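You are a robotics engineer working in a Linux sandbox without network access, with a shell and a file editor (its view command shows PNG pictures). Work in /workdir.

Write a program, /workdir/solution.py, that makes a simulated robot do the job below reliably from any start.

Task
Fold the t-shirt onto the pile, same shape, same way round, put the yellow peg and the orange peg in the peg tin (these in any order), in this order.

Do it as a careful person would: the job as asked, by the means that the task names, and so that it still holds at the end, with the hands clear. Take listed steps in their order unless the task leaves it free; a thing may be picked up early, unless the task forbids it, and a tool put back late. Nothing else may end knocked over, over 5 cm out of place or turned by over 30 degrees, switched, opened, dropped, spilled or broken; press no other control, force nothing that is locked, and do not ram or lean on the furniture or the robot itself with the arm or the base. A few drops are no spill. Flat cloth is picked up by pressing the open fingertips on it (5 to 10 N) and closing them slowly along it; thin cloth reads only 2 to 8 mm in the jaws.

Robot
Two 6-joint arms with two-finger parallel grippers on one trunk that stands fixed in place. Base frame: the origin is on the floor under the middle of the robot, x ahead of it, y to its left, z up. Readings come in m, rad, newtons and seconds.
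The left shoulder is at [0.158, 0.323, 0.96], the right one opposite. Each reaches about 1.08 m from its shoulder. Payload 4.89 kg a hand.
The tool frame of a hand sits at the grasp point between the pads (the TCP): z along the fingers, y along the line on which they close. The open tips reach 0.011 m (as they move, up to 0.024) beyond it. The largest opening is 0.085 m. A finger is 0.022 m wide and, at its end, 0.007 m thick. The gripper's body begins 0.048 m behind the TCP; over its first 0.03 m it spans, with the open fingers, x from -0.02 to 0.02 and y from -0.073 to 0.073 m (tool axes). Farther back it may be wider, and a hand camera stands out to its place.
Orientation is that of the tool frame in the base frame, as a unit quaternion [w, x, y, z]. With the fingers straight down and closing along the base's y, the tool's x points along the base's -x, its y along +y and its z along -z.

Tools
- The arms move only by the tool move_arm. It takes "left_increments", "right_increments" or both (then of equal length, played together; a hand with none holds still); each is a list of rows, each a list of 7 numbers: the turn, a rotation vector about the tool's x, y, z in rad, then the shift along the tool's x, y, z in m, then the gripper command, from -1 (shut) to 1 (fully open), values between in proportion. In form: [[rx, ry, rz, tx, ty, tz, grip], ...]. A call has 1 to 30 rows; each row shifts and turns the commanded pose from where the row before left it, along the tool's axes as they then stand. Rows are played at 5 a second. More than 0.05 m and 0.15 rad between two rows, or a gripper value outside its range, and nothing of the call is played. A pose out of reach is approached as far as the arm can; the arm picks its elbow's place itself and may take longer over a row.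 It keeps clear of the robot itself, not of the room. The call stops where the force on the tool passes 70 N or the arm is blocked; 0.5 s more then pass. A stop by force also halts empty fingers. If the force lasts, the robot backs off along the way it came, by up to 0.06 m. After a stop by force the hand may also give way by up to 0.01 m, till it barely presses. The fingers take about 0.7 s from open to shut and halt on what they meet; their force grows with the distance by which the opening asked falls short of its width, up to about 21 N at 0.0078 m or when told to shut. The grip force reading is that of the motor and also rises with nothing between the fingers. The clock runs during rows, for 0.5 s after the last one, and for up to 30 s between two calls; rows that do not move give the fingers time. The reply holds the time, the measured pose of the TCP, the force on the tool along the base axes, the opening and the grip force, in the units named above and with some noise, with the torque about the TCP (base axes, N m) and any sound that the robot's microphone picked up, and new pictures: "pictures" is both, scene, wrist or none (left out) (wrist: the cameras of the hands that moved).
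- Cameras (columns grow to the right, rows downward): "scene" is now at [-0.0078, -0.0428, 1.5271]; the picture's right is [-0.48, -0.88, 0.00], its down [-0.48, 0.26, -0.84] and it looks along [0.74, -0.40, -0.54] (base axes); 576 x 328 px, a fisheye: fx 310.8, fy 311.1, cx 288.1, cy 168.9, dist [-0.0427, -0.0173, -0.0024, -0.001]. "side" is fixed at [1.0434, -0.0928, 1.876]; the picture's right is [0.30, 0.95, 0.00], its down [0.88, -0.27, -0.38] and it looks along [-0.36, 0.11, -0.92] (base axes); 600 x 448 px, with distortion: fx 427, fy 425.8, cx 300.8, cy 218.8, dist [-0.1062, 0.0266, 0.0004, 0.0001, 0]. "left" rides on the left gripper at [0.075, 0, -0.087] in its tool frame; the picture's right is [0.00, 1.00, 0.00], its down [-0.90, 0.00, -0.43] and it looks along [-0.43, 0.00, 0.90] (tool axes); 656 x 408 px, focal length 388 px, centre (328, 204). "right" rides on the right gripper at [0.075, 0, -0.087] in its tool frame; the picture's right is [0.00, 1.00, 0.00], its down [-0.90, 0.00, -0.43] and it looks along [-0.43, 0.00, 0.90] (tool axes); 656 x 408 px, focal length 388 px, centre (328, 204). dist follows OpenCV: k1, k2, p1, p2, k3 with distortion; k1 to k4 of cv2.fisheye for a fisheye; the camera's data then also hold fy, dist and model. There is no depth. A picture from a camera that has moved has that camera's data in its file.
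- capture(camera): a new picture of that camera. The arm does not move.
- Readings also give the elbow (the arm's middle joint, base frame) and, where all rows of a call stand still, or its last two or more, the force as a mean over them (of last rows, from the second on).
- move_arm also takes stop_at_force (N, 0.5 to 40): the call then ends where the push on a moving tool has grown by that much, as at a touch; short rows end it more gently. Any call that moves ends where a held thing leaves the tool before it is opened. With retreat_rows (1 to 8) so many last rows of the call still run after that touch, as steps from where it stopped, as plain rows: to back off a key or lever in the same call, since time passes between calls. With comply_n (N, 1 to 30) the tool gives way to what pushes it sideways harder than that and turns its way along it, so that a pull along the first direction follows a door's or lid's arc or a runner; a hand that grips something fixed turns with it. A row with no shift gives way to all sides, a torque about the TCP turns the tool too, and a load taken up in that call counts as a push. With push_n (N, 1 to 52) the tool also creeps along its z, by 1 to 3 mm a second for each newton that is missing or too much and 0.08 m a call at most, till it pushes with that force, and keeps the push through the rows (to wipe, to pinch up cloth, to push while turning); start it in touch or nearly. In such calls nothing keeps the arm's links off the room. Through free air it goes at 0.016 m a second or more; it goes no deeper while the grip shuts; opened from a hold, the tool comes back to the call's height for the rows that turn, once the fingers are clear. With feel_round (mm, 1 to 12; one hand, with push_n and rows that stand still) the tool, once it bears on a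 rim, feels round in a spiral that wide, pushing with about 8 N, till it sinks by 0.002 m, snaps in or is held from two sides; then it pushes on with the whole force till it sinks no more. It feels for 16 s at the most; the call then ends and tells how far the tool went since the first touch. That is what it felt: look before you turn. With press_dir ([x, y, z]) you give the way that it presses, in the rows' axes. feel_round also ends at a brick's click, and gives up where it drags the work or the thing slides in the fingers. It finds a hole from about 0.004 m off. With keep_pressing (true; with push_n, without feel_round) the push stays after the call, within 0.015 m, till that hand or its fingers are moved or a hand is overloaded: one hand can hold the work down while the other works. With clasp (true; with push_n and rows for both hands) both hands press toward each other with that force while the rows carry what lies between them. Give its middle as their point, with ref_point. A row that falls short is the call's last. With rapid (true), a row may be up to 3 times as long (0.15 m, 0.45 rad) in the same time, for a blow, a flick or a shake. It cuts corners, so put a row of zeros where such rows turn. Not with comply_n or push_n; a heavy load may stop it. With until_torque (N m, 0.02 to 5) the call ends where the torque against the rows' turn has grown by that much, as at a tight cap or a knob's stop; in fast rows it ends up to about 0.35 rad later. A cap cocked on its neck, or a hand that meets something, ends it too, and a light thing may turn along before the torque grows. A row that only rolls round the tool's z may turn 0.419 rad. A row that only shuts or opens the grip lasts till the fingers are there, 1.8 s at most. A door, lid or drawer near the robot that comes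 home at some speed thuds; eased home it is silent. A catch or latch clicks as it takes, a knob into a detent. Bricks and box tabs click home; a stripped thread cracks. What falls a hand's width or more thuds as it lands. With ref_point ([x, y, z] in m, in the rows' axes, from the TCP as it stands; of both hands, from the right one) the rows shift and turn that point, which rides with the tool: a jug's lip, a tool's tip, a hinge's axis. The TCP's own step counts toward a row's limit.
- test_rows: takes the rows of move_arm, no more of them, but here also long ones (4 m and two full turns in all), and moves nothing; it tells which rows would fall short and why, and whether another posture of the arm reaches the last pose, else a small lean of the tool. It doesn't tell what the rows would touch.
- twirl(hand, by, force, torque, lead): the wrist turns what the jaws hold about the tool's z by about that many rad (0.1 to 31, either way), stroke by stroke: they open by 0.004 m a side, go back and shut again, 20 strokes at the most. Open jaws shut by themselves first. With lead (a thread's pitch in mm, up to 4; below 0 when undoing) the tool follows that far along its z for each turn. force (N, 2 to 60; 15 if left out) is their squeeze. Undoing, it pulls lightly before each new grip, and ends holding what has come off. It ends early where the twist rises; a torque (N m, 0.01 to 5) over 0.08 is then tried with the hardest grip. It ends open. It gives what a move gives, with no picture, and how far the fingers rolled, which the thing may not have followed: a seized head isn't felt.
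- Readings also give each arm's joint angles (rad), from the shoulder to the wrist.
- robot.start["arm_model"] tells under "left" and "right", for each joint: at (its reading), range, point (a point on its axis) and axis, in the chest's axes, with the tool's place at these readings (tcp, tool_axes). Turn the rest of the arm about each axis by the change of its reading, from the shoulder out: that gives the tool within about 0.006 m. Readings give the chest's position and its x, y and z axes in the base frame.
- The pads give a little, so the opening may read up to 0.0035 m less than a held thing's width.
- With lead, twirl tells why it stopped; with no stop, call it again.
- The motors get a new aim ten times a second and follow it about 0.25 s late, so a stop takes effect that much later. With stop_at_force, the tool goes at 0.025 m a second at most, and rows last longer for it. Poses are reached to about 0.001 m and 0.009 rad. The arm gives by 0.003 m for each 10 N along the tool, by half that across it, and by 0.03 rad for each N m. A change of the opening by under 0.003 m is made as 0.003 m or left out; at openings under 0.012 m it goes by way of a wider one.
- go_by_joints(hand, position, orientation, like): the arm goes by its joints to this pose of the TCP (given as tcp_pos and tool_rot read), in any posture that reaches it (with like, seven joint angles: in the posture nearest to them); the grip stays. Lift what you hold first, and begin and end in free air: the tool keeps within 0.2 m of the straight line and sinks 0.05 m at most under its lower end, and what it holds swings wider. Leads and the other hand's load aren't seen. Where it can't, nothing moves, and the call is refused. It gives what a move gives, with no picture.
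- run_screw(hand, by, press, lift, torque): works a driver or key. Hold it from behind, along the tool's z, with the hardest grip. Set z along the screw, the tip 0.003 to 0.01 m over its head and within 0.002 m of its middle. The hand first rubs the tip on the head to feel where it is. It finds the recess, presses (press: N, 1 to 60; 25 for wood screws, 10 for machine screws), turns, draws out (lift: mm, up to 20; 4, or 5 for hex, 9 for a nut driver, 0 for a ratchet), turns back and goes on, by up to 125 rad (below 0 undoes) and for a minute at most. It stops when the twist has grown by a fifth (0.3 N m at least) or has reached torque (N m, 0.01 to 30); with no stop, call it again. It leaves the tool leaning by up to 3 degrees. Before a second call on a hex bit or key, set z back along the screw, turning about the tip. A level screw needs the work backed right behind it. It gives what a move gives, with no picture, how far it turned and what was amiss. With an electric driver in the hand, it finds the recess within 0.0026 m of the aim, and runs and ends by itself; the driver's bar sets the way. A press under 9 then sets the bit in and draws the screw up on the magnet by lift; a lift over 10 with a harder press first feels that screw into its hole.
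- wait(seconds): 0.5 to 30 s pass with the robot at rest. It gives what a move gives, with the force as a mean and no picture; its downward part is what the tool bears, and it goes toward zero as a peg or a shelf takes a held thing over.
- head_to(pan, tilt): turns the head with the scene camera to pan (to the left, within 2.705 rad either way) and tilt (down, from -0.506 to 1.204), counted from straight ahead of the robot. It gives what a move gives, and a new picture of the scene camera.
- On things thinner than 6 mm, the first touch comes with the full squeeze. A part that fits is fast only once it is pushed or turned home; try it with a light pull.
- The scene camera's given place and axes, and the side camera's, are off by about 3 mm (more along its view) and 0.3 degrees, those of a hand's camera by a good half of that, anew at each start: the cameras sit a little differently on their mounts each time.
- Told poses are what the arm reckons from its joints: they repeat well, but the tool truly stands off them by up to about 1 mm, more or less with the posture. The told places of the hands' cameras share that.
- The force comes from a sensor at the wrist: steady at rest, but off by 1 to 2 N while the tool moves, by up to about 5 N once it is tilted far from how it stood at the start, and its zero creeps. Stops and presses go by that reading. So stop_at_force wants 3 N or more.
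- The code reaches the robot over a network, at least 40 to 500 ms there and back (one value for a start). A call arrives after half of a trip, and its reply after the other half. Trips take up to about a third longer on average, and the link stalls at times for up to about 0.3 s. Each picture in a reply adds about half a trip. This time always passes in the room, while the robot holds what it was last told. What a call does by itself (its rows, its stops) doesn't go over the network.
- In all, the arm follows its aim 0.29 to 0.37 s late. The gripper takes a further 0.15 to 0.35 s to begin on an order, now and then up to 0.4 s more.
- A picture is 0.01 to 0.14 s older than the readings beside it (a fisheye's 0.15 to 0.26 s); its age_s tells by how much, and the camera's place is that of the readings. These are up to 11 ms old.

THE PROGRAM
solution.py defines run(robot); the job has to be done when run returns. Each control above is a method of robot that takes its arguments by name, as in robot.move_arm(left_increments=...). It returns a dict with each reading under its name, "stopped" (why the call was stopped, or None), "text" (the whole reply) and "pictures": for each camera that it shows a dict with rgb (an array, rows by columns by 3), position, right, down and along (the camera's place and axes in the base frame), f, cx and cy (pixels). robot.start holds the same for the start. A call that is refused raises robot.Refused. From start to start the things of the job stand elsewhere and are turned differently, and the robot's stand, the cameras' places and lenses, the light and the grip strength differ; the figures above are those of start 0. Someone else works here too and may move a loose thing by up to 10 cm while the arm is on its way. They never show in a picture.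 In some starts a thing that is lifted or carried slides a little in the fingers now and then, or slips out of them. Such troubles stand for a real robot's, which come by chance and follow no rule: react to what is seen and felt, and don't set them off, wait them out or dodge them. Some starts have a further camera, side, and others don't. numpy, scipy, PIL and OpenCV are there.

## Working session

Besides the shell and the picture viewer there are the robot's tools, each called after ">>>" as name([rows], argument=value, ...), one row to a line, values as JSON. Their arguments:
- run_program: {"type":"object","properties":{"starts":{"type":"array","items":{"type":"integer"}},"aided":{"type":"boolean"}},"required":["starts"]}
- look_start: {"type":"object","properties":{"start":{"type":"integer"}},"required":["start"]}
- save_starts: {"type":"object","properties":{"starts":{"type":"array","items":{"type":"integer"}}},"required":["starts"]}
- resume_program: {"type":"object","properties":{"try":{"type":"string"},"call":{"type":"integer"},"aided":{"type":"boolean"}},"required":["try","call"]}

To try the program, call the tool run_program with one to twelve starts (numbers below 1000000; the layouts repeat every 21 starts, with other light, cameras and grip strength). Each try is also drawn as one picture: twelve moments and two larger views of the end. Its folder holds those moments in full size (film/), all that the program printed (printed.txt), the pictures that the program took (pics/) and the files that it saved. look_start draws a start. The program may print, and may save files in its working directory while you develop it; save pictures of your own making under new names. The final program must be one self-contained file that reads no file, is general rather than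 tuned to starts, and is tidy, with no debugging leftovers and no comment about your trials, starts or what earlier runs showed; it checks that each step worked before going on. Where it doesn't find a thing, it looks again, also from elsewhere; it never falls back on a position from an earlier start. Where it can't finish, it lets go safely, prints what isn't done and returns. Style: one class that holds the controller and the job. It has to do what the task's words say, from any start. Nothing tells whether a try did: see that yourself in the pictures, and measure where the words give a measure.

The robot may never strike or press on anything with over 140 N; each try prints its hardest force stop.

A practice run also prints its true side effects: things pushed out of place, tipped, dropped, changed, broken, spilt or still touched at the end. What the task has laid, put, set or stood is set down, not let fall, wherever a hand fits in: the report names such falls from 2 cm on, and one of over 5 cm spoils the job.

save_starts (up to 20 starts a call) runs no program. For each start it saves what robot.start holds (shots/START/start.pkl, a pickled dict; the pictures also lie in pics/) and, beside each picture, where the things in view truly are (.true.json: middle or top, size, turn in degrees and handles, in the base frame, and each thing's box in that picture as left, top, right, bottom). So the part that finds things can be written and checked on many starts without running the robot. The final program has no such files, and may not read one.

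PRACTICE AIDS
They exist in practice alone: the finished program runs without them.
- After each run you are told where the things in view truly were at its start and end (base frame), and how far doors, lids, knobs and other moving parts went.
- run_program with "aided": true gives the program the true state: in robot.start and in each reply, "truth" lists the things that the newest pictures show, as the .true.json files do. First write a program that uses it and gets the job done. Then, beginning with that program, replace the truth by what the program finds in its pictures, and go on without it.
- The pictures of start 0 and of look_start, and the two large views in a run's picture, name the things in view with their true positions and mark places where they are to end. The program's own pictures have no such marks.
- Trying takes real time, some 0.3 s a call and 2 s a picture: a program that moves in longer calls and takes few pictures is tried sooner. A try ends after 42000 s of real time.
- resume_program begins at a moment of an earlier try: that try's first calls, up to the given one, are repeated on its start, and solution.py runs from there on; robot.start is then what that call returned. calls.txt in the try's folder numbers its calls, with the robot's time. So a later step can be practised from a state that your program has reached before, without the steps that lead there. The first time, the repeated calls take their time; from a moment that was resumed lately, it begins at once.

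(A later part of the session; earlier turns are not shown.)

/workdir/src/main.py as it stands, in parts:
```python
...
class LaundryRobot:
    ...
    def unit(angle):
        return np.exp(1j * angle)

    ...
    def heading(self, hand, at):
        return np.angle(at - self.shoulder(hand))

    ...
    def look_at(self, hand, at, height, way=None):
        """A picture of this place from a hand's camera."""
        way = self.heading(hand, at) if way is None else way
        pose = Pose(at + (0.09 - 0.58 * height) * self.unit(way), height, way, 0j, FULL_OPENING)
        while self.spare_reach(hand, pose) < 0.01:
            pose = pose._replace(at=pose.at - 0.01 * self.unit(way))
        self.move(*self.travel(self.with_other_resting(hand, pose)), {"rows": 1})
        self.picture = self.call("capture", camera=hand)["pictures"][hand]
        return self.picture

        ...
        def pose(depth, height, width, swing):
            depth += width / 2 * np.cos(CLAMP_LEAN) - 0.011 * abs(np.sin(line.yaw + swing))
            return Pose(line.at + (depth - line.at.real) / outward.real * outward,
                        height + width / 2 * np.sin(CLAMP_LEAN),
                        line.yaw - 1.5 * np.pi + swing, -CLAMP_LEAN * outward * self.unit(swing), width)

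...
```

```bash
cd /workdir && sed -n 780,1116p src/main.py
```

```text
            points = self.inspect("shirt")
            way = max(self.unit(np.arange(0, 180, 2) * DEG), key=lambda way: np.ptp((points / way).real))
            along = (points / way).real
            ends = {"left": along > along.max() - 0.031, "right": along < along.min() + 0.031}
            grips = {hand: self.grip_pose(hand, points[ends[hand]].mean(), np.angle(way) + twist * DEG, 0.05, play=40)
                     for hand, twist in (("left", 160), ("right", 70))}
            if None in grips.values():
                raise RuntimeError("the shirt is out of reach")
            self.move(*self.travel({hand: self.raised(hand, pose, 0.1) for hand, pose in grips.items()}, 0.1),
                      {"rows": 1})
            if self.heap_mismatch(points) < 0.002:
                break
        return grips

    def spread_line(self):
        """The line on which the heap is laid out: clear of the pile, and as far as may be between the arms."""
        left, right = (self.shoulder(hand) for hand in HANDS)
        chest, ahead = (left + right) / 2, (left - right) / 1j
        between = chest.imag + (0.28 - chest.real) * ahead.imag / ahead.real
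        return min(self.shirt_line, max(between + 0.08, self.pile.at.imag + 0.4))

    def spread_shirt(self):
        """Lift the heap by its ends, swing it out over the table and draw it down toward the edge."""
        line = self.spread_line()
        short = max(0.0, *(abs(complex(0.285, line + 0.1 * side) - self.shoulder(hand)) - LEANED_REACH
                           for hand, side in SIDE.items()))

        def hang(depth, height, slope=0.016, skew=0, stride=0.048):
            poses = {hand: Pose(complex(depth - short, line) + 0.13j * side * self.unit(skew * DEG),
                                height - side * slope, -side * 70 * DEG, 40 * DEG * self.unit(-side * 70 * DEG), 0.0)
                     for hand, side in SIDE.items()}
            return {**{hand: self.in_reach(hand, pose) for hand, pose in poses.items()}, "stride": stride}

        if not self.pinch(self.heap_grips()):
            return
        if (self.carry_cloth({**{hand: self.raised(hand, self.aim[hand], 0.15) for hand in HANDS}, "stride": 0.08},
                             hang(0.1, 0.4, stride=0.08), hang(0.0, 0.46, stride=0.08), {"rows": 1})
                and self.carry_cloth(hang(0.28, 0.43, stride=0.14), hang(0.23, 0.26, stride=0.12),
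                                     hang(0.09, 0.1, 0.008, 6, 0.07), hang(0.02, 0.022, 0, 11))):
            self.let_go({hand: 0.05j * side for hand, side in SIDE.items()}, 0.04)
            self.places["shirt"] = complex(0.15, line)

    def see_spread_shirt(self):
        """A grid of places on the table, and those that the shirt and its print cover; None if it is a heap."""
        at = complex(0.15, self.places["shirt"].imag - 0.02)
        picture = self.look_at(self.nearer_hand(at), at, 0.42, way=0.0)
        grid, view = self.top_view(picture, at, 0.33, 0.004, 0.0015)
        cloth = self.patches(self.morph(self.coloured(view, "shirt") & (grid.real > -0.04), cv2.MORPH_CLOSE, 7))
        if not cloth or cloth[0].sum() * 0.0015 ** 2 < 0.045:
            return None
        return grid, cloth[0], self.print_in(view, cloth[0])

    def print_in(self, view, cloth):
        """The disc in the middle of the shirt's print."""
        mask = self.morph(self.coloured(view, "print") & cloth, cv2.MORPH_OPEN, 7)
        return (self.patches(mask) + [mask])[0]

    def hem_grips(self):
        """Grips on the corners of the hem. A shirt that is still a heap is spread out first."""
        for _ in range(3):
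            spread = self.see_spread_shirt()
            if spread:
                inner = spread[0][self.morph(spread[1], cv2.MORPH_ERODE, 33)]
                grips = {}
                for hand, side in SIDE.items():
                    beyond = np.maximum(abs(inner - self.shoulder(hand)) - LEANED_REACH, 0)
                    corner = inner[np.argmax((inner / self.unit(side * 42 * DEG)).real - 10 * beyond)]
                    grips[hand] = self.grip_pose(hand, corner, 0.0, PINCH_WIDTH, play=45)
                if None in grips.values():
                    raise RuntimeError("the shirt's hem is out of reach")
                if (grips["left"].at - grips["right"].at).imag > 0.14:
                    return grips
            self.spread_shirt()
        raise RuntimeError("the shirt would not spread out")

    def straighten_shirt(self):
        """Hang the shirt by its hem, so that its chest unrolls, and draw it back up over the table's edge."""
        grips = self.hem_grips()
        if not self.pinch(grips, taut=True):
            return False
        span = self.aim["left"].at - self.aim["right"].at
        start = self.aim["right"].at + span / 2

        def hang(middle, height, line=1j, stride=0.048):
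            poses = {hand: Pose(middle + side * (abs(span) / 2 + 0.004) * line, height,
                                grips[hand].yaw + np.angle(line / span), 0j, 0.0) for hand, side in SIDE.items()}
            return {**{hand: self.in_reach(hand, pose) for hand, pose in poses.items()}, "stride": stride}

        def at(depth):
            return complex(depth, self.shirt_line)

        far = next((depth for depth in np.arange(0.27, 0.22, -0.005)
                    if all(abs(hang(at(depth), 0.02)[hand].lean) < 52 * DEG for hand in HANDS)), 0.22)
        if not (self.carry_cloth(hang(start - 0.02, 0.08, span / abs(span)), hang(at(0.1), 0.33, stride=0.07),
                                 hang(at(-0.05), 0.46, stride=0.06), {"rows": 2})
                and self.carry_cloth(hang(at(-0.05), 0.27, stride=0.06), hang(at(0.06), 0.16),
                                     hang(at(far - 0.06), 0.04), hang(at(far), 0.012))):
            return False
        self.let_go({hand: 0.02j * side for hand, side in SIDE.items()})
        self.places["shirt"] = at(0.15)
        return True

    def far_edge(self, points, centre):
        """The far edge of the cloth on these places: its point on this line, and the way square out of it."""
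        lateral = centre + np.arange(-0.08, 0.081, 0.01)
        edge = np.array([points.real[abs(points.imag - line) < 0.002].max(initial=0) for line in lateral])
        pairs = np.triu_indices(len(lateral), 5)
        slope = np.median(np.subtract.outer(edge, edge)[pairs] / np.subtract.outer(lateral, lateral)[pairs])
        return complex(np.median(edge - slope * (lateral - centre)), centre), self.unit(-np.arctan(slope))

    def waist(self):
        """The ends of the line on which the shirt is to be halved; None unless it lies spread out and face up."""
        spread = self.see_spread_shirt()
        if not spread:
            return None
        grid, cloth, disc = spread
        points = grid[cloth]
        hem, down = self.far_edge(points, np.median(points.imag[points.real > 0.12]))
        middle = hem - HEM_HALF * down
        local = (points - middle) / down
        ends = {}
        for hand, side in SIDE.items():
            half = min((side * local.imag)[abs(local.real - ahead) < 0.003].max(initial=0) + 0.15 * ahead
                       for ahead in np.arange(0, 0.061, 0.01))
            ends[hand] = middle + 1j * side * (half - 0.022) * down
        if disc.sum() >= 60:
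            unrolled = abs((hem - grid[disc].mean()) / down - PRINT_FROM_HEM) < 0.04
        else:
            unrolled = hem.real < PRINT_FROM_HEM - 0.02
        return ends if unrolled and abs(ends["left"] - ends["right"]) > 0.2 else None

    def halve_shirt(self):
        """Lift the shirt by its waist and draw it onto the table again, the hem half under the chest."""
        ends = self.waist()
        if not ends:
            return False
        span, middle = ends["left"] - ends["right"], (ends["left"] + ends["right"]) / 2
        if not self.pinch({hand: Pose(at, 0.0, self.wrap(np.angle(-span), -np.pi / 2), 0j, PINCH_WIDTH)
                           for hand, at in ends.items()}):
            return False
        line = self.halving_line

        def hold(centre, height, way=1j):
            return {hand: self.in_reach(hand, Pose(centre + side * (abs(span) / 2 + 0.001) * way, height,
                                                   np.angle(way) - np.pi, 0j, 0.0)) for hand, side in SIDE.items()}

        def at(depth, height):
            return hold(complex(depth, line), height)

        self.safe_poses = at(WAIST_DEPTH + 0.05, 0.014)
        if not (self.carry_cloth(hold(middle, 0.11, span / abs(span)), at(0.01, 0.24), at(-0.06, 0.26), {"rows": 1})
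                and self.carry_cloth(at(-0.06, 0.19), at(-0.005, 0.14), at(0.065, 0.075), at(0.12, 0.028),
                                     at(WAIST_DEPTH, 0.014))):
            return False
        self.let_go({hand: 0.025 for hand in HANDS})
        self.places["shirt"] = complex(0.07, line)
        return True

    def middle_line(self):
        """The halved shirt's middle line: where it meets the waist, and its way to the collar."""
        at = self.places["shirt"]
        grid, view = self.top_view(self.look_at("left", at, 0.33, way=-np.pi / 2), at, 0.27, 0.012, 0.0015)
        cloth = self.patches(self.morph(self.coloured(view, "shirt"), cv2.MORPH_CLOSE, 7))
        disc = self.print_in(view, cloth[0]) if cloth else np.zeros(1)
        if disc.sum() < 60:
            raise RuntimeError("the halved shirt does not lie face up")
        middle = grid[disc].mean()
        waist, down = self.far_edge(grid[cloth[0]], middle.imag)
        return Place(waist + 1j * ((middle - waist) / down).imag * down, np.pi + np.angle(down))

    def edge_grip(self, line, depth, height, width):
        """The right hand's pose, nearly level and reaching in along a line over the table's edge, that has
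        the lower fingertip at this depth and height."""
        outward = self.unit(line.yaw)

        def pose(depth, height, width, swing):
            depth += width / 2 * np.cos(CLAMP_LEAN) - 0.011 * abs(np.sin(line.yaw + swing))
            return Pose(line.at + (depth - line.at.real) / outward.real * outward,
                        height + width / 2 * np.sin(CLAMP_LEAN),
                        line.yaw - 1.5 * np.pi + swing, -CLAMP_LEAN * outward * self.unit(swing), width)

        swing = max(np.arange(0, 25, 3) * DEG,
                    key=lambda swing: min(self.spare_reach("right", pose(0.0, -0.06, FULL_OPENING, swing)), 0.01))
        return pose(depth, height, width, swing)

    def clamp_open_end(self, line):
        """Scoop up all four layers of the halved shirt where they hang over the edge, and clamp them."""
        def at(depth, height, width=FULL_OPENING, rows=1):
            return {"right": self.edge_grip(line, depth, height, width), "rows": rows}

        self.move(*self.travel({"right": at(-0.08, -0.057)["right"]}, 0.14), {"rows": 1})
        face = -0.004
        for tries_left in (4, 3, 2, 1, 0):
            self.move(at(-0.03, -0.057), at(face, -0.057, rows=2), {"rows": 1})
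            if self.feel(at(face, 0.01), 6):
                face -= 0.002
            else:
                self.move(at(face + 0.006, 0.012, 0.0, 6), {"rows": 3})
                if (3.1 if tries_left > 1 else 1) * LAYER < self.opening("right") < 10 * LAYER:
                    return True
                self.move(at(face, 0.01, rows=5), {"rows": 1}, at(-0.075, 0.0))
                face += 0.003
            self.move(at(-0.075, -0.057), {"rows": 1})
        self.release()
        return False

    def fold_onto_pile(self):
        """Lift the halved shirt by one fold line and lay it on the pile to and fro, so that both sides go under."""
        waist, lies = self.middle_line()
        clamp = Place(waist - 1j * CLAMP_LINE * self.unit(lies), lies)
        pinch = Pose(waist + (0.02 - 1j * PINCH_LINE) * self.unit(lies), 0.0, lies - np.pi, 0j, PINCH_WIDTH)
        if not (self.clamp_open_end(clamp) and self.pinch({"left": pinch})):
            return False
        start = self.aim["left"].at
        span = (self.aim["right"].at - start) / self.unit(lies) + 0.002
        yaw = self.wrap(self.pile.yaw, 1.5 * np.pi)

        def hold(at, height, way, part=1.0):
            collar = self.unit(way)
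            return {"left": self.in_reach("left", Pose(at, height, way - np.pi, part * (15 + 15j) * DEG * collar, 0.0)),
                    "right": self.in_reach("right", Pose(at + span * collar, height, way - 1.5 * np.pi,
                                                         -CLAMP_LEAN * collar, 0.0))}

        way_down = [(self.pile.at + at * self.unit(yaw), self.pile_height + height, yaw + turn * DEG)
                    for at, height, turn in Z_FOLD]
        over, _, turned = way_down[0]
        lift = [hold(start + part * (over - start), height, lies + part * (turned - lies), part)
                for part, height in ((0.0, 0.12), (0.2, 0.27), (0.45, 0.36), (0.72, 0.37), (1.0, 0.37))]
        if not self.carry_cloth(*lift, {"rows": 2}):
            return False
        self.move(*(hold(*point) for point in way_down))
        left, right = (self.aim[hand] for hand in HANDS)
        left, right = left._replace(width=PINCH_WIDTH), right._replace(width=0.02)
        drawn = right._replace(at=right.at + 0.06 * self.unit(yaw), height=right.height + 0.01)
        self.move({"left": left, "right": right, "rows": 2}, {"rows": 2},
                  {"left": self.raised("left", left, 0.15), "right": drawn})
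        return True

    def packet_place(self):
        """The Place of the pile and the folded shirt together."""
        picture = self.look_at("right", self.pile.at, 0.33)
        grid, view = self.top_view(picture, self.pile.at, 0.25, self.pile_height + 0.005, 0.0015)
        cover = self.coloured(view, "shirt") | self.coloured(view, "pile") & self.on_table(grid, 0.02)
        patches = self.patches(self.morph(cover, cv2.MORPH_OPEN, 7))
        if not patches:
            raise RuntimeError("the pile is not where it was")
        return self.rectangle(grid[patches[0]])[0]

    def lies_neatly(self):
        """Whether the last picture shows the shirt face up, with its edges near those of the pile."""
        grid, view = self.top_view(self.picture, self.pile.at, 0.25, self.pile_height + 0.01, 0.0015)
        cloth = self.patches(self.morph(self.coloured(view, "shirt"), cv2.MORPH_OPEN, 5))
        if not cloth or self.print_in(view, cloth[0]).sum() < 60:
            return False
        local = (grid[cloth[0]] - self.pile.at) / self.unit(self.pile.yaw)
        return all(abs((local / way).real.max() - abs((self.pile_size / way).real) / 2) < 0.03
                   for way in (1, 1j, -1, -1j))

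    def bring_pile(self):
        self.see_pile(False)
        self.pile_home = self.pile
        self.slide_pile(self.pile_spot, False, self.halving_line - 0.2, 0.022)

    # ------------------------------------------------------------------ the job

    def measure_table(self):
        """Feel for the table's top at a bare place and for its edge, and set the table's frame by them."""
        spot = self.free_spot(self.places["pile"], 0.03, lambda at: np.min(
            [abs(at - place) - OUTLINES[name][2] - 0.03 for name, place in self.places.items()], axis=0) > 0)
        top = self.touch(self.nearer_hand(spot), spot, 0.0)
        line = Place(1j * (self.halving_line + CLAMP_LINE), np.pi)
        before, at_edge, beyond = (self.edge_grip(line, depth, top - 0.016, 0.0) for depth in (-0.035, 0.0, 0.025))
        self.move(*self.travel(self.with_other_resting("right", before), 0.2), {"rows": 1})
        edge = self.feel({"right": beyond}, 4) * ((self.aim["right"].at - at_edge.at).real + 0.001)
        self.move({"right": before}, {"right": before._replace(height=0.15)})
        top *= abs(top) > 0.002
        self.origin, self.table_z = self.origin + edge * self.inward, self.table_z + top
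        self.places = {name: at - edge for name, at in self.places.items()}
        self.aim = {hand: pose._replace(at=pose.at - edge, height=pose.height - top) for hand, pose in self.aim.items()}

    def fold_shirt(self):
        self.survey()
        self.plan_work()
        self.measure_table()
        self.measure_pile()
        self.make_room()
        self.spread_shirt()
        if not any(self.straighten_shirt() and self.halve_shirt() for _ in range(3)):
            raise RuntimeError("the shirt would not lie straight")
        self.bring_pile()
        if not any(self.fold_onto_pile() for _ in range(3)):
            raise RuntimeError("the fingers kept no hold of the halved shirt")
        at, yaw = self.packet_place()
        self.packet_offset = Place((at - self.pile.at) / self.unit(self.pile.yaw),
                                   self.wrap(yaw - self.pile.yaw, 0, np.pi / 2))
        if not self.lies_neatly():
            print("Not done: the t-shirt is on the pile, but does not look neatly folded.")

    def return_pile(self):
        if self.pile_home:
            self.slide_pile(self.pile_home, self.packet_offset is not None, self.halving_line, 0.018)

    def return_tin(self):
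        if self.tin_home:
            self.slide_tin(self.tin_home)

    def stand_back(self):
        """Set down what a hand may still hold, and draw both hands away."""
        for hand in HANDS:
            if self.aim[hand].width == 0:
                if self.holds_cloth(hand) and self.on_table(self.aim[hand].at):
                    self.feel({hand: self.aim[hand]._replace(height=0.005)}, 4)
                self.let_go({hand: -0.05 * self.aim[hand].lean})
        self.rest()

    def attempt(self, step, what):
        try:
            step()
        except (RuntimeError, self.robot.Refused) as trouble:
            print(f"Not done: {what}, as {trouble}.")
            self.stand_back()
            return False
        return True

    def do_job(self):
        folded = self.attempt(self.fold_shirt, "folding the t-shirt onto the pile")
        self.attempt(self.return_pile, "putting the pile back")
        self.attempt(self.return_tin, "putting the tin back")
        if folded:
            self.attempt(self.put_pegs_in_tin, "putting the pegs in the tin")
        else:
            print("Not done: putting the pegs in the tin, which comes after the folding.")
        self.rest()


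def run(robot):
    LaundryRobot(robot).do_job()
```

```bash
cd /workdir && cat dev/w5.py; cat dev/r5.py; cat dev/log.py; cat dev/build.sh
```

```text
"""purely kinematic dry run of the shirt steps, with arm clearance"""
import sys; sys.path[:0]=['/workdir/dev','/workdir']
from world import *; import solution as S, arms, copy
kw=eval('dict('+sys.argv[1]+')'); O=kw.get
S.__dict__.update({k:v for k,v in kw.items() if k.isupper()})
DEG=S.DEG
if O('n')==9:
    r=World(1,O('pa',-25)); e=0.6; r.pile[:2]=e+0.194,-0.346; r.heap=e+0.162+0.016j; r.ends=(-0.6,0.8)
    r.o={'tin':[e+0.073+0.323j,-1.52],'yellow':[e+0.352+0.51j,1.1],'orange':[e+0.19+0.209j,0.97]}
    r.d=copy.deepcopy(r.d); r.d['arm_model']['left']['point'][0]=[e-0.852,0.341,0]; r.d['arm_model']['right']['point'][0]=[e-0.262,-0.257,0]
else:
    r=World(O('n',3),O('pa',0))
    if O('pd'): r.pile[0]=r.edge0+O('pd')
class T(S.Try):
    def move(s,*steps,**o):
        cur=dict(s.aim); worst=(9,); name=sys._getframe(1).f_code.co_name+'<'+sys._getframe(2).f_code.co_name
        for st in steps:
            nxt={h:st.get(h,cur[h]) for h in HANDS}
            for t in (0.33,0.67,1):
                P={h:S.Pose(*(a+(b-a)*t for a,b in zip(cur[h],nxt[h]))) for h in HANDS}; c=arms.clearance(s,P); worst=min(worst,c+tuple(f'{p.at:.2f} z{p.height:.2f}' for p in P.values()))
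                for h,p in P.items():
                    sp=s.spare_reach(h,p); q=arms.chain(s,h,p)[1]; qq=p.yaw-s.heading(h,p.at)
                    if sp<0.0 or sp>0.6 or t==1 and h in st and (abs(qq)>2.6 or abs(p.lean)>72*DEG or O('all') and s.stage in O('all')): print(f'  ? {name} {h} at {p.at:.2f} z{p.height:.2f} spare {sp:.3f} yaw-head {qq/DEG:.0f} q6 {q/DEG:.0f} lean {p.lean/DEG:.0f}')
            cur=nxt
        if worst[0]<0.03: print(f'  ? {name} clearance {worst[0]:.3f}',worst[1:])
        return super().move(*steps,**o)
    stage='-'
    def true(s,n): return ''
    def rel(s): return ''
    def snap(s,*a): pass
    def key(s): return O('n',3)
    def opening(s,h): return 0.005 if s.stage in 'AHMY' else super().opening(h)
    def measure_table(s): s.origin=complex(r.edge0); s.inward=1+0j; s.read_aims()
    def spread_shirt(s): s.stage='A'; s.log('>> spots',s.pile_spot,s.halving_line,s.shirt_line,s.spread_line()); S.LaundryRobot.spread_shirt(s); r.heap=None
    def hem_grips(s): s.stage='H'; return {h:s.grip_pose(h,complex(O('hem',0.25)+0.035*g,s.spread_line()+0.11*g-0.02),0.0,S.PINCH_WIDTH,play=45) for h,g in S.SIDE.items()}
    def waist(s): s.stage='M'; return {h:complex(O('hem',0.25)-0.15,s.shirt_line+0.122*g) for h,g in S.SIDE.items()}
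    def middle_line(s): s.stage='Y'; s.look_at('left',s.places['shirt'],0.33,way=-np.pi/2); return S.Place(complex(0.18,s.halving_line),np.pi)
    def packet_place(s): s.stage='-'; s.look_at('right',s.pile.at,0.33); return S.Place(complex(*r.pile[:2])-s.origin,r.pile[2])
    def put_pegs_in_tin(s): pass
    def lies_neatly(s): return True
    def feel(s,st,f):
        if s.stage=='Y': s.move(st); return False
        s.move(st,stop_at_force=f); return bool(s.readings['stopped'])
T(r).do_job()
class Try(Dev):
    film=False
    def call(s,control,**k):
        if s.film and control=='move_arm' and 'pictures' not in k: k['pictures']=s.film
        r=super().call(control,**k)
        if r.get('stopped') and not k.get('stop_at_force'): s.log('>> STOPPED',r['stopped'])
        return r
    def move(s,*a,**k):
        x=super().move(*a,**k)
        if not x and not k.get('stop_at_force'): s.log('>> MOVE FELL SHORT',_sys._getframe(1).f_code.co_name)
        return x
    def rel(s):
        t=next((t for k,t in s.truth.items() if 'sky' in k and 'goal' not in k),None)
        if not t: return ''
        f=lambda p:f"({((s.to_table(p)-s.pile.at)/s.unit(s.pile.yaw))*1000:.0f} z{(p[2]-0.74)*1000:.0f})"
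        return 'own '+' '.join(map(f,t['own_corners']))+' neck '+f(t['neck'])+' out '+' '.join(map(f,t['corners']))+f" top {t['top_z']-0.74:.3f}"
    def release(s): s.log('>> RELEASE'); s.snap('left','right'); super().release()
    def lies_neatly(s): x=super().lies_neatly(); s.log('>> neat',x); return x
    def look_at(s,*a,**k):
        f=s.film; s.film=False; p=super().look_at(*a,**k); s.film=f; return p
    def measure_table(s): o=s.origin; super().measure_table(); s.log(f'>> edge shift {(s.origin-o)/s.inward:.4f} z {s.table_z:.4f}'); s.log('>> table', s.origin, np.angle(s.inward) / DEG)
    def heap_mismatch(s,*a): x=super().heap_mismatch(*a); s.log(f'>> mismatch {x:.5f}'); return x
    def spread_shirt(s):
        s.log('>> spots',s.pile_spot,s.shirt_line,s.spread_line()); x=super().spread_shirt(); s.log('>> spread',s.true('shirt')); return x
    def see_spread_shirt(s):
        x=super().see_spread_shirt(); s.log('>> area',x and (x[1].sum()*0.0015**2,x[2].sum())); return x
    def straighten_shirt(s): x=super().straighten_shirt(); s.log('>> straight',x,s.true('shirt')); return x
    def waist(s):
        x=super().waist(); s.log('>> waist',x and (np.array([*x.values()]),abs(x['left']-x['right'])),s.true('shirt')); return x
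    def halve_shirt(s): x=super().halve_shirt(); s.log('>> halved',x); return x
    def middle_line(s):
        x=super().middle_line(); s.log('>> fold line',x and f'{x.at:.3f} {x.yaw/DEG:.1f}',s.true('shirt'),'z',[round(c[2]-0.74,3) for k,t in s.truth.items() if 'sky' in k and 'own_corners' in t for c in t['own_corners']+[t['neck']]]); return x
    def clamp_open_end(s,l):
        s.film='wrist'; x=super().clamp_open_end(l); s.film='scene'; s.log('>> clamp',s.opening('right')); return x
    def side_look(s,at,h,way,lean):
        p=s.in_reach('right',Pose(at,h,way,lean,FULL_OPENING)); s.move(*s.travel(s.with_other_resting('right',p),0.2),{'rows':1}); s.call('capture',camera='right')
    def side_looks(s):
        c=s.unit(s.pile.yaw)
        if s.key()%21!=9: s.side_look(s.pile.at+0.22*c,0.08,np.pi/2,-55*DEG*c)
    def fold_onto_pile(s):
        x=super().fold_onto_pile(); s.film=False
        if not x: return x
        s.side_looks()
        s.log(f'>> final pile {s.pile.at:.4f} {s.pile.yaw:.4f} {s.origin:.4f} {s.inward:.4f}')
        return x
    def packet_place(s):
        p=super().packet_place(); s.log(f'>> packet {p.at:.3f} {p.yaw/DEG:.0f}',s.rel(),'| red',s.true('pile'),'white',s.true('white')); return p
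def zf(*p): return tuple((complex(-0.098,y),h,t) for y,h,t in p)
ZB=zf((-0.07,0.3,-3),(0.045,0.205,-3),(0.105,0.17,-3),(0.088,0.136,-2),(0.025,0.1,0),(-0.032,0.04,2),(-0.061,0.026,2),(-0.082,0.023,2))
ZC=zf((-0.05,0.3,-10),(0.062,0.205,-10),(0.118,0.172,-10),(0.1,0.14,-8),(0.03,0.105,-3),(-0.032,0.04,2),(-0.061,0.026,2),(-0.082,0.023,2))
VAR={n:dict(Z_FOLD=ZB) for n in (43,47,55)}; VAR.update({n:dict(Z_FOLD=ZC) for n in (42,46,49,59)})
def run(robot):
    try:
        t=Try(robot); v=VAR.get(t.key(),{}); globals().update(v); print('>> var',t.key(),v); t.do_job()
    except Exception: print(_tb.format_exc())
    print(' '*3000)


import time as _time, sys as _sys, traceback as _tb
np.set_printoptions(precision=3, suppress=True, linewidth=200)
class Dev(LaundryRobot):
    truth = {}
    def __init__(s, robot):
        s.t0 = _time.time(); s.n = 0; super().__init__(robot); s.note(robot.start)
    def log(s, *a): print(f"[{s.n} {s.readings['time_s']:.1f}|{_time.time()-s.t0:.0f}]", *a, flush=True)
    def note(s, r):
        for t in r.get('truth') or []: s.truth[t['name']] = t
    def true(s, name):
        key = {'tin': 'peg tin', 'shirt': 'sky', 'pile': 'red'}.get(name, name)
        for k, t in s.truth.items():
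            if key in k and 'goal' not in k:
                return f"true {s.to_table(t.get('centre', t.get('top'))):.3f} {t.get('yaw', 0) - np.angle(s.inward) / DEG:.0f}" + (
                    ' corners ' + ' '.join(f'{s.to_table(c):.3f}' for c in t['own_corners']) + f" neck {s.to_table(t['neck']):.3f} top {t.get('top_z')}" if 'own_corners' in t else '')
        return ''
    def call(s, control, **k):
        r = super().call(control, **k); s.n += 1; s.note(r)
        f = _sys._getframe(1); names = []
        while f and len(names) < 3:
            if f.f_code.co_name not in ('move', 'call', '<lambda>', '<genexpr>'): names.append(f.f_code.co_name)
            f = f.f_back
        hs = [h for h in HANDS if h + '_increments' in k]
        s.log(control, '<'.join(names), len(k[hs[0] + '_increments']) if hs else k.get('camera', ''), 'R' if k.get('rapid') else '',
              *[f"{h[0]}: {s.measured_pose(h, s.aim[h].width, 0).at:.3f} z{s.measured_pose(h, s.aim[h].width, 0).height:.3f} F{s.force(h)} o{s.opening(h)}" for h in hs],
              *(['PICS', *r['pictures']] if control == 'move_arm' and r.get('pictures') else []))
        for l in r['text'].split('\n'):
            if not l.startswith(('time_s', 'left_', 'right_', 'chest', 'head pan', 'left joints', 'right joints', 'taken')): print('   !', l[:250])
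        return r
    def snap(s, *cams):
        for c in cams:
            try: s.call('capture', camera=c)
            except s.robot.Refused: pass
    def survey(s):
        super().survey(); s.log('>> table', s.origin, np.angle(s.inward) / DEG, np.array(s.table_ends))
        for n, p in s.places.items(): s.log('>> survey', n, f'{p:.3f}', s.true(n))
    def peg_place(s, name):
        p = super().peg_place(name); s.log('>>', name, f'{p.at:.3f} {p.yaw/DEG:.0f}', s.true(name)); return p
    def tin_place(s):
        p, size = super().tin_place(); s.log('>> tin', f'{p.at:.3f} {p.yaw/DEG:.0f} size {size:.3f}', s.true('tin')); return p, size
    def lies_in_tin(s, *a):
        x = super().lies_in_tin(*a); s.log('>> in tin', a[0], x, s.true(a[0])); return x
    def measure_pile(s):
        super().measure_pile(); s.log('>> pile', f'{s.pile.at:.3f} {s.pile.yaw/DEG:.1f} size {s.pile_size:.3f} h {s.pile_height:.4f}', s.true('pile'))
    def see_pile(s, loaded):
        super().see_pile(loaded); s.log('>> see pile', f'{s.pile.at:.3f} {s.pile.yaw/DEG:.1f}', s.true('pile'))
    def push_pile(s, goal):
        d = s.push_contact(Place(*map(np.array, s.pile)), Place(*map(np.array, goal)))
        s.log(f'>> push {s.pile.at:.3f} {s.pile.yaw/DEG:.0f} -> {goal.at:.3f} {goal.yaw/DEG:.0f} diff {d[2]:.2f} dir {np.angle(d[0])/DEG:.0f}'); super().push_pile(goal)
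    def move_peg(s, n, p, g, **k):
        x = super().move_peg(n, p, g, **k); s.log(f'>> moved {n} {p.at:.3f} -> {g.at:.3f}', x); return x
    def key(s): return KEY[min(KEY, key=lambda k: np.linalg.norm(np.subtract(k, s.robot.start['left_tcp_pos'])))]
#!/bin/bash
cd /workdir; python - <<'P' > /tmp/key.py
import pickle
print('KEY=',{tuple(pickle.load(open(f'shots/{n}/start.pkl','rb'))['left_tcp_pos']):n for n in range(60)})
P
cat src/main.py dev/log.py /tmp/key.py dev/$1 > solution.py; python -c "import solution; print(len(solution.KEY))"
```

```bash
cd /workdir && sed -i '2i import faulthandler; faulthandler.dump_traceback_later(200, exit=True)' dev/w5.py && timeout 250 python3 -u dev/w5.py "n=9,hem=0.155,all='HMY'" 2>&1 | tail -120
```

```text
  ? carry_cloth<straighten_shirt right at 0.10+0.17j z0.08 spare 0.351 yaw-head -50 q6 -36 lean 0+0j
  ? carry_cloth<straighten_shirt left at 0.10+0.39j z0.33 spare 0.011 yaw-head 14 q6 6 lean 24+1j
  ? carry_cloth<straighten_shirt right at 0.10+0.19j z0.33 spare 0.225 yaw-head -33 q6 -20 lean 0+0j
  ? carry_cloth<straighten_shirt left at -0.05+0.39j z0.46 spare 0.019 yaw-head 14 q6 4 lean 12+1j
  ? carry_cloth<straighten_shirt right at -0.05+0.19j z0.46 spare 0.188 yaw-head -47 q6 -31 lean 0+0j
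[46 71.3|3] move_arm carry_cloth<straighten_shirt<straighten_shirt 12 R l: -0.050+0.394j z0.460 F[0 0 0] o0.005 r: -0.050+0.188j z0.460 F[0 0 0] o0.005
  ? carry_cloth<straighten_shirt left at -0.05+0.39j z0.27 spare 0.056 yaw-head 14 q6 4 lean 0+0j
  ? carry_cloth<straighten_shirt right at -0.05+0.19j z0.27 spare 0.327 yaw-head -47 q6 -31 lean 0+0j
  ? carry_cloth<straighten_shirt left at 0.06+0.39j z0.16 spare 0.017 yaw-head 14 q6 6 lean 6+0j
  ? carry_cloth<straighten_shirt right at 0.06+0.19j z0.16 spare 0.338 yaw-head -36 q6 -22 lean 0+0j
  ? carry_cloth<straighten_shirt left at 0.16+0.39j z0.04 spare 0.015 yaw-head 15 q6 7 lean 26+1j
  ? carry_cloth<straighten_shirt right at 0.16+0.19j z0.04 spare 0.308 yaw-head -29 q6 -16 lean 0+0j
  ? carry_cloth<straighten_shirt left at 0.22+0.39j z0.01 spare 0.011 yaw-head 15 q6 9 lean 52+3j
  ? carry_cloth<straighten_shirt right at 0.22+0.19j z0.01 spare 0.268 yaw-head -25 q6 -13 lean 0+0j
[47 75.2|4] move_arm carry_cloth<straighten_shirt<straighten_shirt 16  l: 0.225+0.394j z0.012 F[0 0 0] o0.005 r: 0.225+0.188j z0.012 F[0 0 0] o0.005
  ? let_go<straighten_shirt left at 0.22+0.39j z0.01 spare 0.011 yaw-head 15 q6 9 lean 52+3j
  ? let_go<straighten_shirt right at 0.22+0.19j z0.01 spare 0.268 yaw-head -25 q6 -13 lean 0+0j
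  ? let_go<straighten_shirt left at 0.22+0.41j z0.09 spare 0.017 yaw-head 14 q6 9 lean 52+3j
  ? let_go<straighten_shirt right at 0.22+0.17j z0.09 spare 0.269 yaw-head -23 q6 -12 lean 0+0j
[48 76.9|4] move_arm let_go<straighten_shirt<straighten_shirt 5  l: 0.225+0.414j z0.085 F[0 0 0] o0.005 r: 0.225+0.168j z0.085 F[0 0 0] o0.005
[48 76.9|4] >> straight True 
  ? pinch<halve_shirt left at 0.22+0.41j z0.10 spare 0.018 yaw-head 14 q6 9 lean 52+3j
  ? pinch<halve_shirt right at 0.22+0.17j z0.10 spare 0.265 yaw-head -23 q6 -12 lean 0+0j
  ? pinch<halve_shirt left at 0.01+0.41j z0.10 spare 0.054 yaw-head -95 q6 -104 lean 0+0j
  ? pinch<halve_shirt right at 0.01+0.17j z0.10 spare 0.406 yaw-head -148 q6 -132 lean 0+0j
  ? pinch<halve_shirt left at 0.01+0.41j z0.05 spare 0.062 yaw-head -95 q6 -104 lean 0+0j
  ? pinch<halve_shirt right at 0.01+0.17j z0.05 spare 0.421 yaw-head -148 q6 -132 lean 0+0j
[49 79.4|4] move_arm pinch<halve_shirt<halve_shirt 9 R l: 0.005+0.413j z0.050 F[0 0 0] o0.005 r: 0.005+0.169j z0.050 F[0 0 0] o0.005
  ? pinch<halve_shirt left at 0.01+0.41j z0.01 spare 0.066 yaw-head -95 q6 -104 lean 0+0j
  ? pinch<halve_shirt right at 0.01+0.17j z0.01 spare 0.429 yaw-head -148 q6 -132 lean 0+0j
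  ? pinch<halve_shirt left at 0.01+0.41j z-0.00 spare 0.066 yaw-head -95 q6 -104 lean 0+0j
  ? pinch<halve_shirt right at 0.01+0.17j z-0.00 spare 0.430 yaw-head -148 q6 -132 lean 0+0j
  ? pinch<halve_shirt left at 0.01+0.41j z-0.00 spare 0.066 yaw-head -95 q6 -104 lean 0+0j
  ? pinch<halve_shirt right at 0.01+0.17j z-0.00 spare 0.430 yaw-head -148 q6 -132 lean 0+0j
  ? pinch<halve_shirt left at 0.01+0.41j z0.00 spare 0.066 yaw-head -95 q6 -104 lean 0+0j
  ? pinch<halve_shirt right at 0.01+0.17j z0.00 spare 0.429 yaw-head -148 q6 -132 lean 0+0j
  ? pinch<halve_shirt left at 0.01+0.41j z0.02 spare 0.065 yaw-head -95 q6 -104 lean 0+0j
  ? pinch<halve_shirt right at 0.01+0.17j z0.02 spare 0.427 yaw-head -148 q6 -132 lean 0+0j
[50 83.1|4] move_arm pinch<halve_shirt<halve_shirt 15  l: 0.005+0.413j z0.018 F[0 0 0] o0.005 r: 0.005+0.169j z0.018 F[0 0 0] o0.005
  ? carry_cloth<halve_shirt left at 0.01+0.41j z0.11 spare 0.051 yaw-head -95 q6 -104 lean 0+0j
  ? carry_cloth<halve_shirt right at 0.01+0.17j z0.11 spare 0.403 yaw-head -148 q6 -132 lean 0+0j
  ? carry_cloth<halve_shirt left at 0.01+0.50j z0.24 spare 0.019 yaw-head -101 q6 -110 lean 4+1j
  ? carry_cloth<halve_shirt right at 0.01+0.26j z0.24 spare 0.270 yaw-head -152 q6 -139 lean 0+0j
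  ? carry_cloth<halve_shirt left at -0.06+0.50j z0.26 spare 0.055 yaw-head -102 q6 -111 lean 0+0j
  ? carry_cloth<halve_shirt right at -0.06+0.26j z0.26 spare 0.284 yaw-head -159 q6 -145 lean 0+0j
[51 85.6|4] move_arm carry_cloth<halve_shirt<halve_shirt 9  l: -0.060+0.504j z0.260 F[0 0 0] o0.005 r: -0.060+0.258j z0.260 F[0 0 0] o0.005
  ? carry_cloth<halve_shirt left at -0.06+0.50j z0.19 spare 0.081 yaw-head -102 q6 -111 lean 0+0j
  ? carry_cloth<halve_shirt right at -0.06+0.26j z0.19 spare 0.321 yaw-head -159 q6 -145 lean 0+0j
  ? carry_cloth<halve_shirt left at -0.00+0.50j z0.14 spare 0.042 yaw-head -101 q6 -110 lean 0+0j
  ? carry_cloth<halve_shirt right at -0.00+0.26j z0.14 spare 0.321 yaw-head -153 q6 -140 lean 0+0j
  ? carry_cloth<halve_shirt left at 0.07+0.50j z0.07 spare 0.015 yaw-head -100 q6 -109 lean 6+1j
  ? carry_cloth<halve_shirt right at 0.07+0.26j z0.07 spare 0.307 yaw-head -148 q6 -135 lean 0+0j
  ? carry_cloth<halve_shirt left at 0.12+0.50j z0.03 spare 0.010 yaw-head -100 q6 -108 lean 16+3j
  ? carry_cloth<halve_shirt right at 0.12+0.26j z0.03 spare 0.285 yaw-head -143 q6 -131 lean 0+0j
  ? carry_cloth<halve_shirt left at 0.17+0.50j z0.01 spare 0.015 yaw-head -99 q6 -107 lean 30+5j
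  ? carry_cloth<halve_shirt right at 0.17+0.26j z0.01 spare 0.258 yaw-head -140 q6 -129 lean 0+0j
[52 88.3|4] move_arm carry_cloth<halve_shirt<halve_shirt 10  l: 0.166+0.504j z0.014 F[0 0 0] o0.005 r: 0.166+0.258j z0.014 F[0 0 0] o0.005
  ? let_go<halve_shirt left at 0.17+0.50j z0.02 spare 0.015 yaw-head -99 q6 -107 lean 30+5j
  ? let_go<halve_shirt right at 0.17+0.26j z0.02 spare 0.257 yaw-head -140 q6 -129 lean 0+0j
  ? let_go<halve_shirt left at 0.19+0.50j z0.09 spare 0.013 yaw-head -99 q6 -106 lean 38+6j
  ? let_go<halve_shirt right at 0.19+0.26j z0.09 spare 0.229 yaw-head -139 q6 -127 lean 0+0j
[53 90.0|4] move_arm let_go<halve_shirt<halve_shirt 5  l: 0.191+0.504j z0.087 F[0 0 0] o0.005 r: 0.191+0.258j z0.087 F[0 0 0] o0.005
[53 90.0|4] >> halved True
  ? look_at<look_at left at 0.19+0.50j z0.12 spare 0.012 yaw-head -99 q6 -106 lean 38+6j
  ? look_at<look_at right at 0.19+0.26j z0.12 spare 0.221 yaw-head -139 q6 -127 lean 0+0j
  ? look_at<look_at left at -0.45+0.34j z0.30 spare 0.385 yaw-head 0 q6 -20 lean 0+0j
  ? look_at<look_at right at 0.11-0.33j z0.31 spare 0.391 yaw-head 0 q6 21 lean 0+0j
[54 92.3|4] move_arm look_at<look_at<inspect 8 R l: -0.452+0.341j z0.300 F[0 0 0] o0.005 r: 0.110-0.329j z0.310 F[0 0 0] o0.005
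[55 92.3|4] capture look_at<look_at<inspect right 
[55 92.3|4] >> see pile 0.198-0.347j -25.0 
[55 92.3|5] >> push 0.198-0.347j -25 -> 0.276-0.160j -37 diff 0.34 dir 90
  ? push_pile<push_pile right at 0.15-0.47j z0.13 spare 0.431 yaw-head 93 q6 117 lean 5+11j
  ? push_pile<push_pile right at 0.15-0.47j z0.03 spare 0.463 yaw-head 93 q6 117 lean 5+11j
[56 94.4|5] move_arm push_pile<push_pile<slide_pile 7 R r: 0.146-0.472j z0.030 F[0 0 0] o0.005
  ? push_pile<push_pile right at 0.15-0.47j z0.01 spare 0.467 yaw-head 93 q6 117 lean 5+11j
  ? push_pile<push_pile right at 0.16-0.45j z0.01 spare 0.470 yaw-head 90 q6 114 lean 5+11j
  ? push_pile<push_pile right at 0.16-0.42j z0.01 spare 0.481 yaw-head 85 q6 109 lean 5+11j
  ? push_pile<push_pile right at 0.17-0.40j z0.01 spare 0.489 yaw-head 80 q6 105 lean 6+11j
  ? push_pile<push_pile right at 0.17-0.37j z0.01 spare 0.495 yaw-head 76 q6 100 lean 6+10j
  ? push_pile<push_pile right at 0.18-0.35j z0.01 spare 0.498 yaw-head 71 q6 95 lean 6+10j
  ? push_pile<push_pile right at 0.19-0.32j z0.01 spare 0.500 yaw-head 66 q6 91 lean 6+10j
  ? push_pile<push_pile right at 0.20-0.30j z0.01 spare 0.499 yaw-head 62 q6 85 lean 7+10j
  ? push_pile<push_pile right at 0.21-0.28j z0.01 spare 0.495 yaw-head 57 q6 80 lean 7+10j
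  ? push_pile<push_pile right at 0.21-0.25j z0.01 spare 0.490 yaw-head 53 q6 75 lean 7+10j
  ? push_pile<push_pile right at 0.20-0.27j z0.01 spare 0.503 yaw-head 55 q6 79 lean 7+10j
[57 97.5|5] move_arm push_pile<push_pile<slide_pile 12  r: 0.200-0.272j z0.005 F[0 0 0] o0.005
  ? look_at<look_at right at 0.20-0.27j z0.12 spare 0.472 yaw-head 55 q6 79 lean 7+10j
  ? look_at<look_at left at -0.45+0.34j z0.30 spare 0.385 yaw-head 0 q6 -20 lean 0+0j
  ? look_at<look_at right at 0.19-0.18j z0.31 spare 0.337 yaw-head -0 q6 17 lean 0+0j
[58 99.4|5] move_arm look_at<look_at<inspect 6 R l: -0.452+0.341j z0.300 F[0 0 0] o0.005 r: 0.188-0.176j z0.310 F[0 0 0] o0.005
[59 99.4|5] capture look_at<look_at<inspect right 
[59 99.4|5] >> see pile 0.278-0.165j -36.9 
[59 99.4|5] >> push 0.278-0.165j -37 -> 0.129+0.005j -51 diff 0.41 dir 180
  ? push_pile<push_pile right at 0.39-0.28j z0.13 spare 0.205 yaw-head -35 q6 -21 lean -10+7j
  ? push_pile<push_pile right at 0.39-0.28j z0.03 spare 0.226 yaw-head -35 q6 -21 lean -10+7j
[60 101.3|5] move_arm push_pile<push_pile<slide_pile 6 R r: 0.390-0.279j z0.030 F[0 0 0] o0.005
  ? push_pile<push_pile right at 0.39-0.28j z0.01 spare 0.229 yaw-head -35 q6 -21 lean -10+7j
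  ? push_pile<push_pile right at 0.37-0.26j z0.01 spare 0.251 yaw-head -36 q6 -22 lean -10+7j
  ? push_pile<push_pile right at 0.35-0.25j z0.01 spare 0.274 yaw-head -39 q6 -24 lean -9+7j
  ? push_pile<push_pile right at 0.33-0.23j z0.01 spare 0.297 yaw-head -42 q6 -26 lean -9+8j
  ? push_pile<push_pile right at 0.31-0.22j z0.01 spare 0.319 yaw-head -46 q6 -29 lean -9+8j
  ? push_pile<push_pile right at 0.29-0.20j z0.01 spare 0.340 yaw-head -49 q6 -31 lean -9+8j
  ? push_pile<push_pile right at 0.27-0.19j z0.01 spare 0.361 yaw-head -53 q6 -34 lean -8+8j
  ? push_pile<push_pile right at 0.25-0.17j z0.01 spare 0.381 yaw-head -56 q6 -37 lean -8+9j
  ? push_pile<push_pile right at 0.23-0.15j z0.01 spare 0.399 yaw-head -60 q6 -40 lean -8+9j
  ? push_pile<push_pile right at 0.21-0.13j z0.01 spare 0.416 yaw-head -64 q6 -43 lean -8+9j
  ? push_pile<push_pile right at 0.19-0.11j z0.01 spare 0.432 yaw-head -69 q6 -47 lean -7+9j
  ? push_pile<push_pile right at 0.21-0.13j z0.01 spare 0.420 yaw-head -66 q6 -45 lean -7+9j
[61 104.6|6] move_arm push_pile<push_pile<slide_pile 13  r: 0.209-0.133j z0.005 F[0 0 0] o0.005
  ? look_at<look_at right at 0.21-0.13j z0.12 spare 0.390 yaw-head -66 q6 -45 lean -7+9j
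  ? look_at<look_at left at -0.45+0.34j z0.30 spare 0.385 yaw-head 0 q6 -20 lean 0+0j
  ? look_at<look_at right at 0.05-0.05j z0.31 spare 0.390 yaw-head 0 q6 21 lean 0+0j
[62 106.9|6] move_arm look_at<look_at<inspect 8 R l: -0.452+0.341j z0.300 F[0 0 0] o0.005 r: 0.054-0.045j z0.310 F[0 0 0] o0.005
[63 106.9|6] capture look_at<look_at<inspect right 
[63 106.9|6] >> see pile 0.133-0.004j -51.5 
Timeout (0:03:20)!
Thread 0x00007f5715f16780 (most recent call first):
  <invalid frame>
```

```bash
cd /workdir && python3 - <<'P'
s=open('src/main.py').read()
a="""            pose = pose._replace(at=pose.at - 0.01 * self.unit(way))
"""
b="""            pose = pose._replace(at=pose.at - 0.01 * self.unit(self.heading(hand, pose.at)))
"""
assert s.count(a)==1
s=s.replace(a,b)
open('src/main.py','w').write(s)
P
bash dev/build.sh r5.py; timeout 250 python3 -u dev/w5.py "n=9,hem=0.22,all='Y'" 2>&1 | sed -n '/>> halved/,$p' | cut -c1-170 | grep -v push_pile
```

```text
60
```

```bash
cd /workdir && timeout 250 python3 -u dev/w5.py "n=9,hem=0.22,all='Y'" 2>&1 | tail -30 | cut -c1-200
```

```text
  ? let_go<spread_shirt right at -0.04+0.16j z0.02 spare 0.619 yaw-head 7 q6 30 lean 14+38j
  ? let_go<spread_shirt right at -0.04+0.15j z0.05 spare 0.640 yaw-head 8 q6 33 lean 14+38j
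  ? let_go<spread_shirt right at -0.04+0.13j z0.07 spare 0.658 yaw-head 9 q6 36 lean 14+38j
  ? let_go<spread_shirt right at -0.04+0.11j z0.10 spare 0.673 yaw-head 11 q6 40 lean 14+38j
[43 62.2|3] move_arm let_go<spread_shirt<spread_shirt 5  l: -0.093+0.469j z0.095 F[0 0 0] o0.005 r: -0.043+0.113j z0.095 F[0 0 0] o0.005
Traceback (most recent call last):
  File "/workdir/dev/w5.py", line 45, in <module>
    T(r).do_job()
    ~~~~~~~~~~~^^
  File "/workdir/solution.py", line 1105, in do_job
    folded = self.attempt(self.fold_shirt, "folding the t-shirt onto the pile")
  File "/workdir/solution.py", line 1097, in attempt
    step()
    ~~~~^^
  File "/workdir/solution.py", line 1067, in fold_shirt
    if not any(self.straighten_shirt() and self.halve_shirt() for _ in range(3)):
           ~~~^^^^^^^^^^^^^^^^^^^^^^^^^^^^^^^^^^^^^^^^^^^^^^^^^^^^^^^^^^^^^^^^^^
  File "/workdir/solution.py", line 1067, in <genexpr>
    if not any(self.straighten_shirt() and self.halve_shirt() for _ in range(3)):
               ~~~~~~~~~~~~~~~~~~~~~^^
  File "/workdir/solution.py", line 1198, in straighten_shirt
    def straighten_shirt(s): x=super().straighten_shirt(); s.log('>> straight',x,s.true('shirt')); return x
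                               ~~~~~~~~~~~~~~~~~~~~~~~~^^
  File "/workdir/solution.py", line 858, in straighten_shirt
    if not self.pinch(grips, taut=True):
           ~~~~~~~~~~^^^^^^^^^^^^^^^^^^
  File "/workdir/solution.py", line 721, in pinch
    middle = np.mean([pose.at for pose in {**self.aim, **grips}.values()])
                      ^^^^^^^
AttributeError: 'NoneType' object has no attribute 'at'
```

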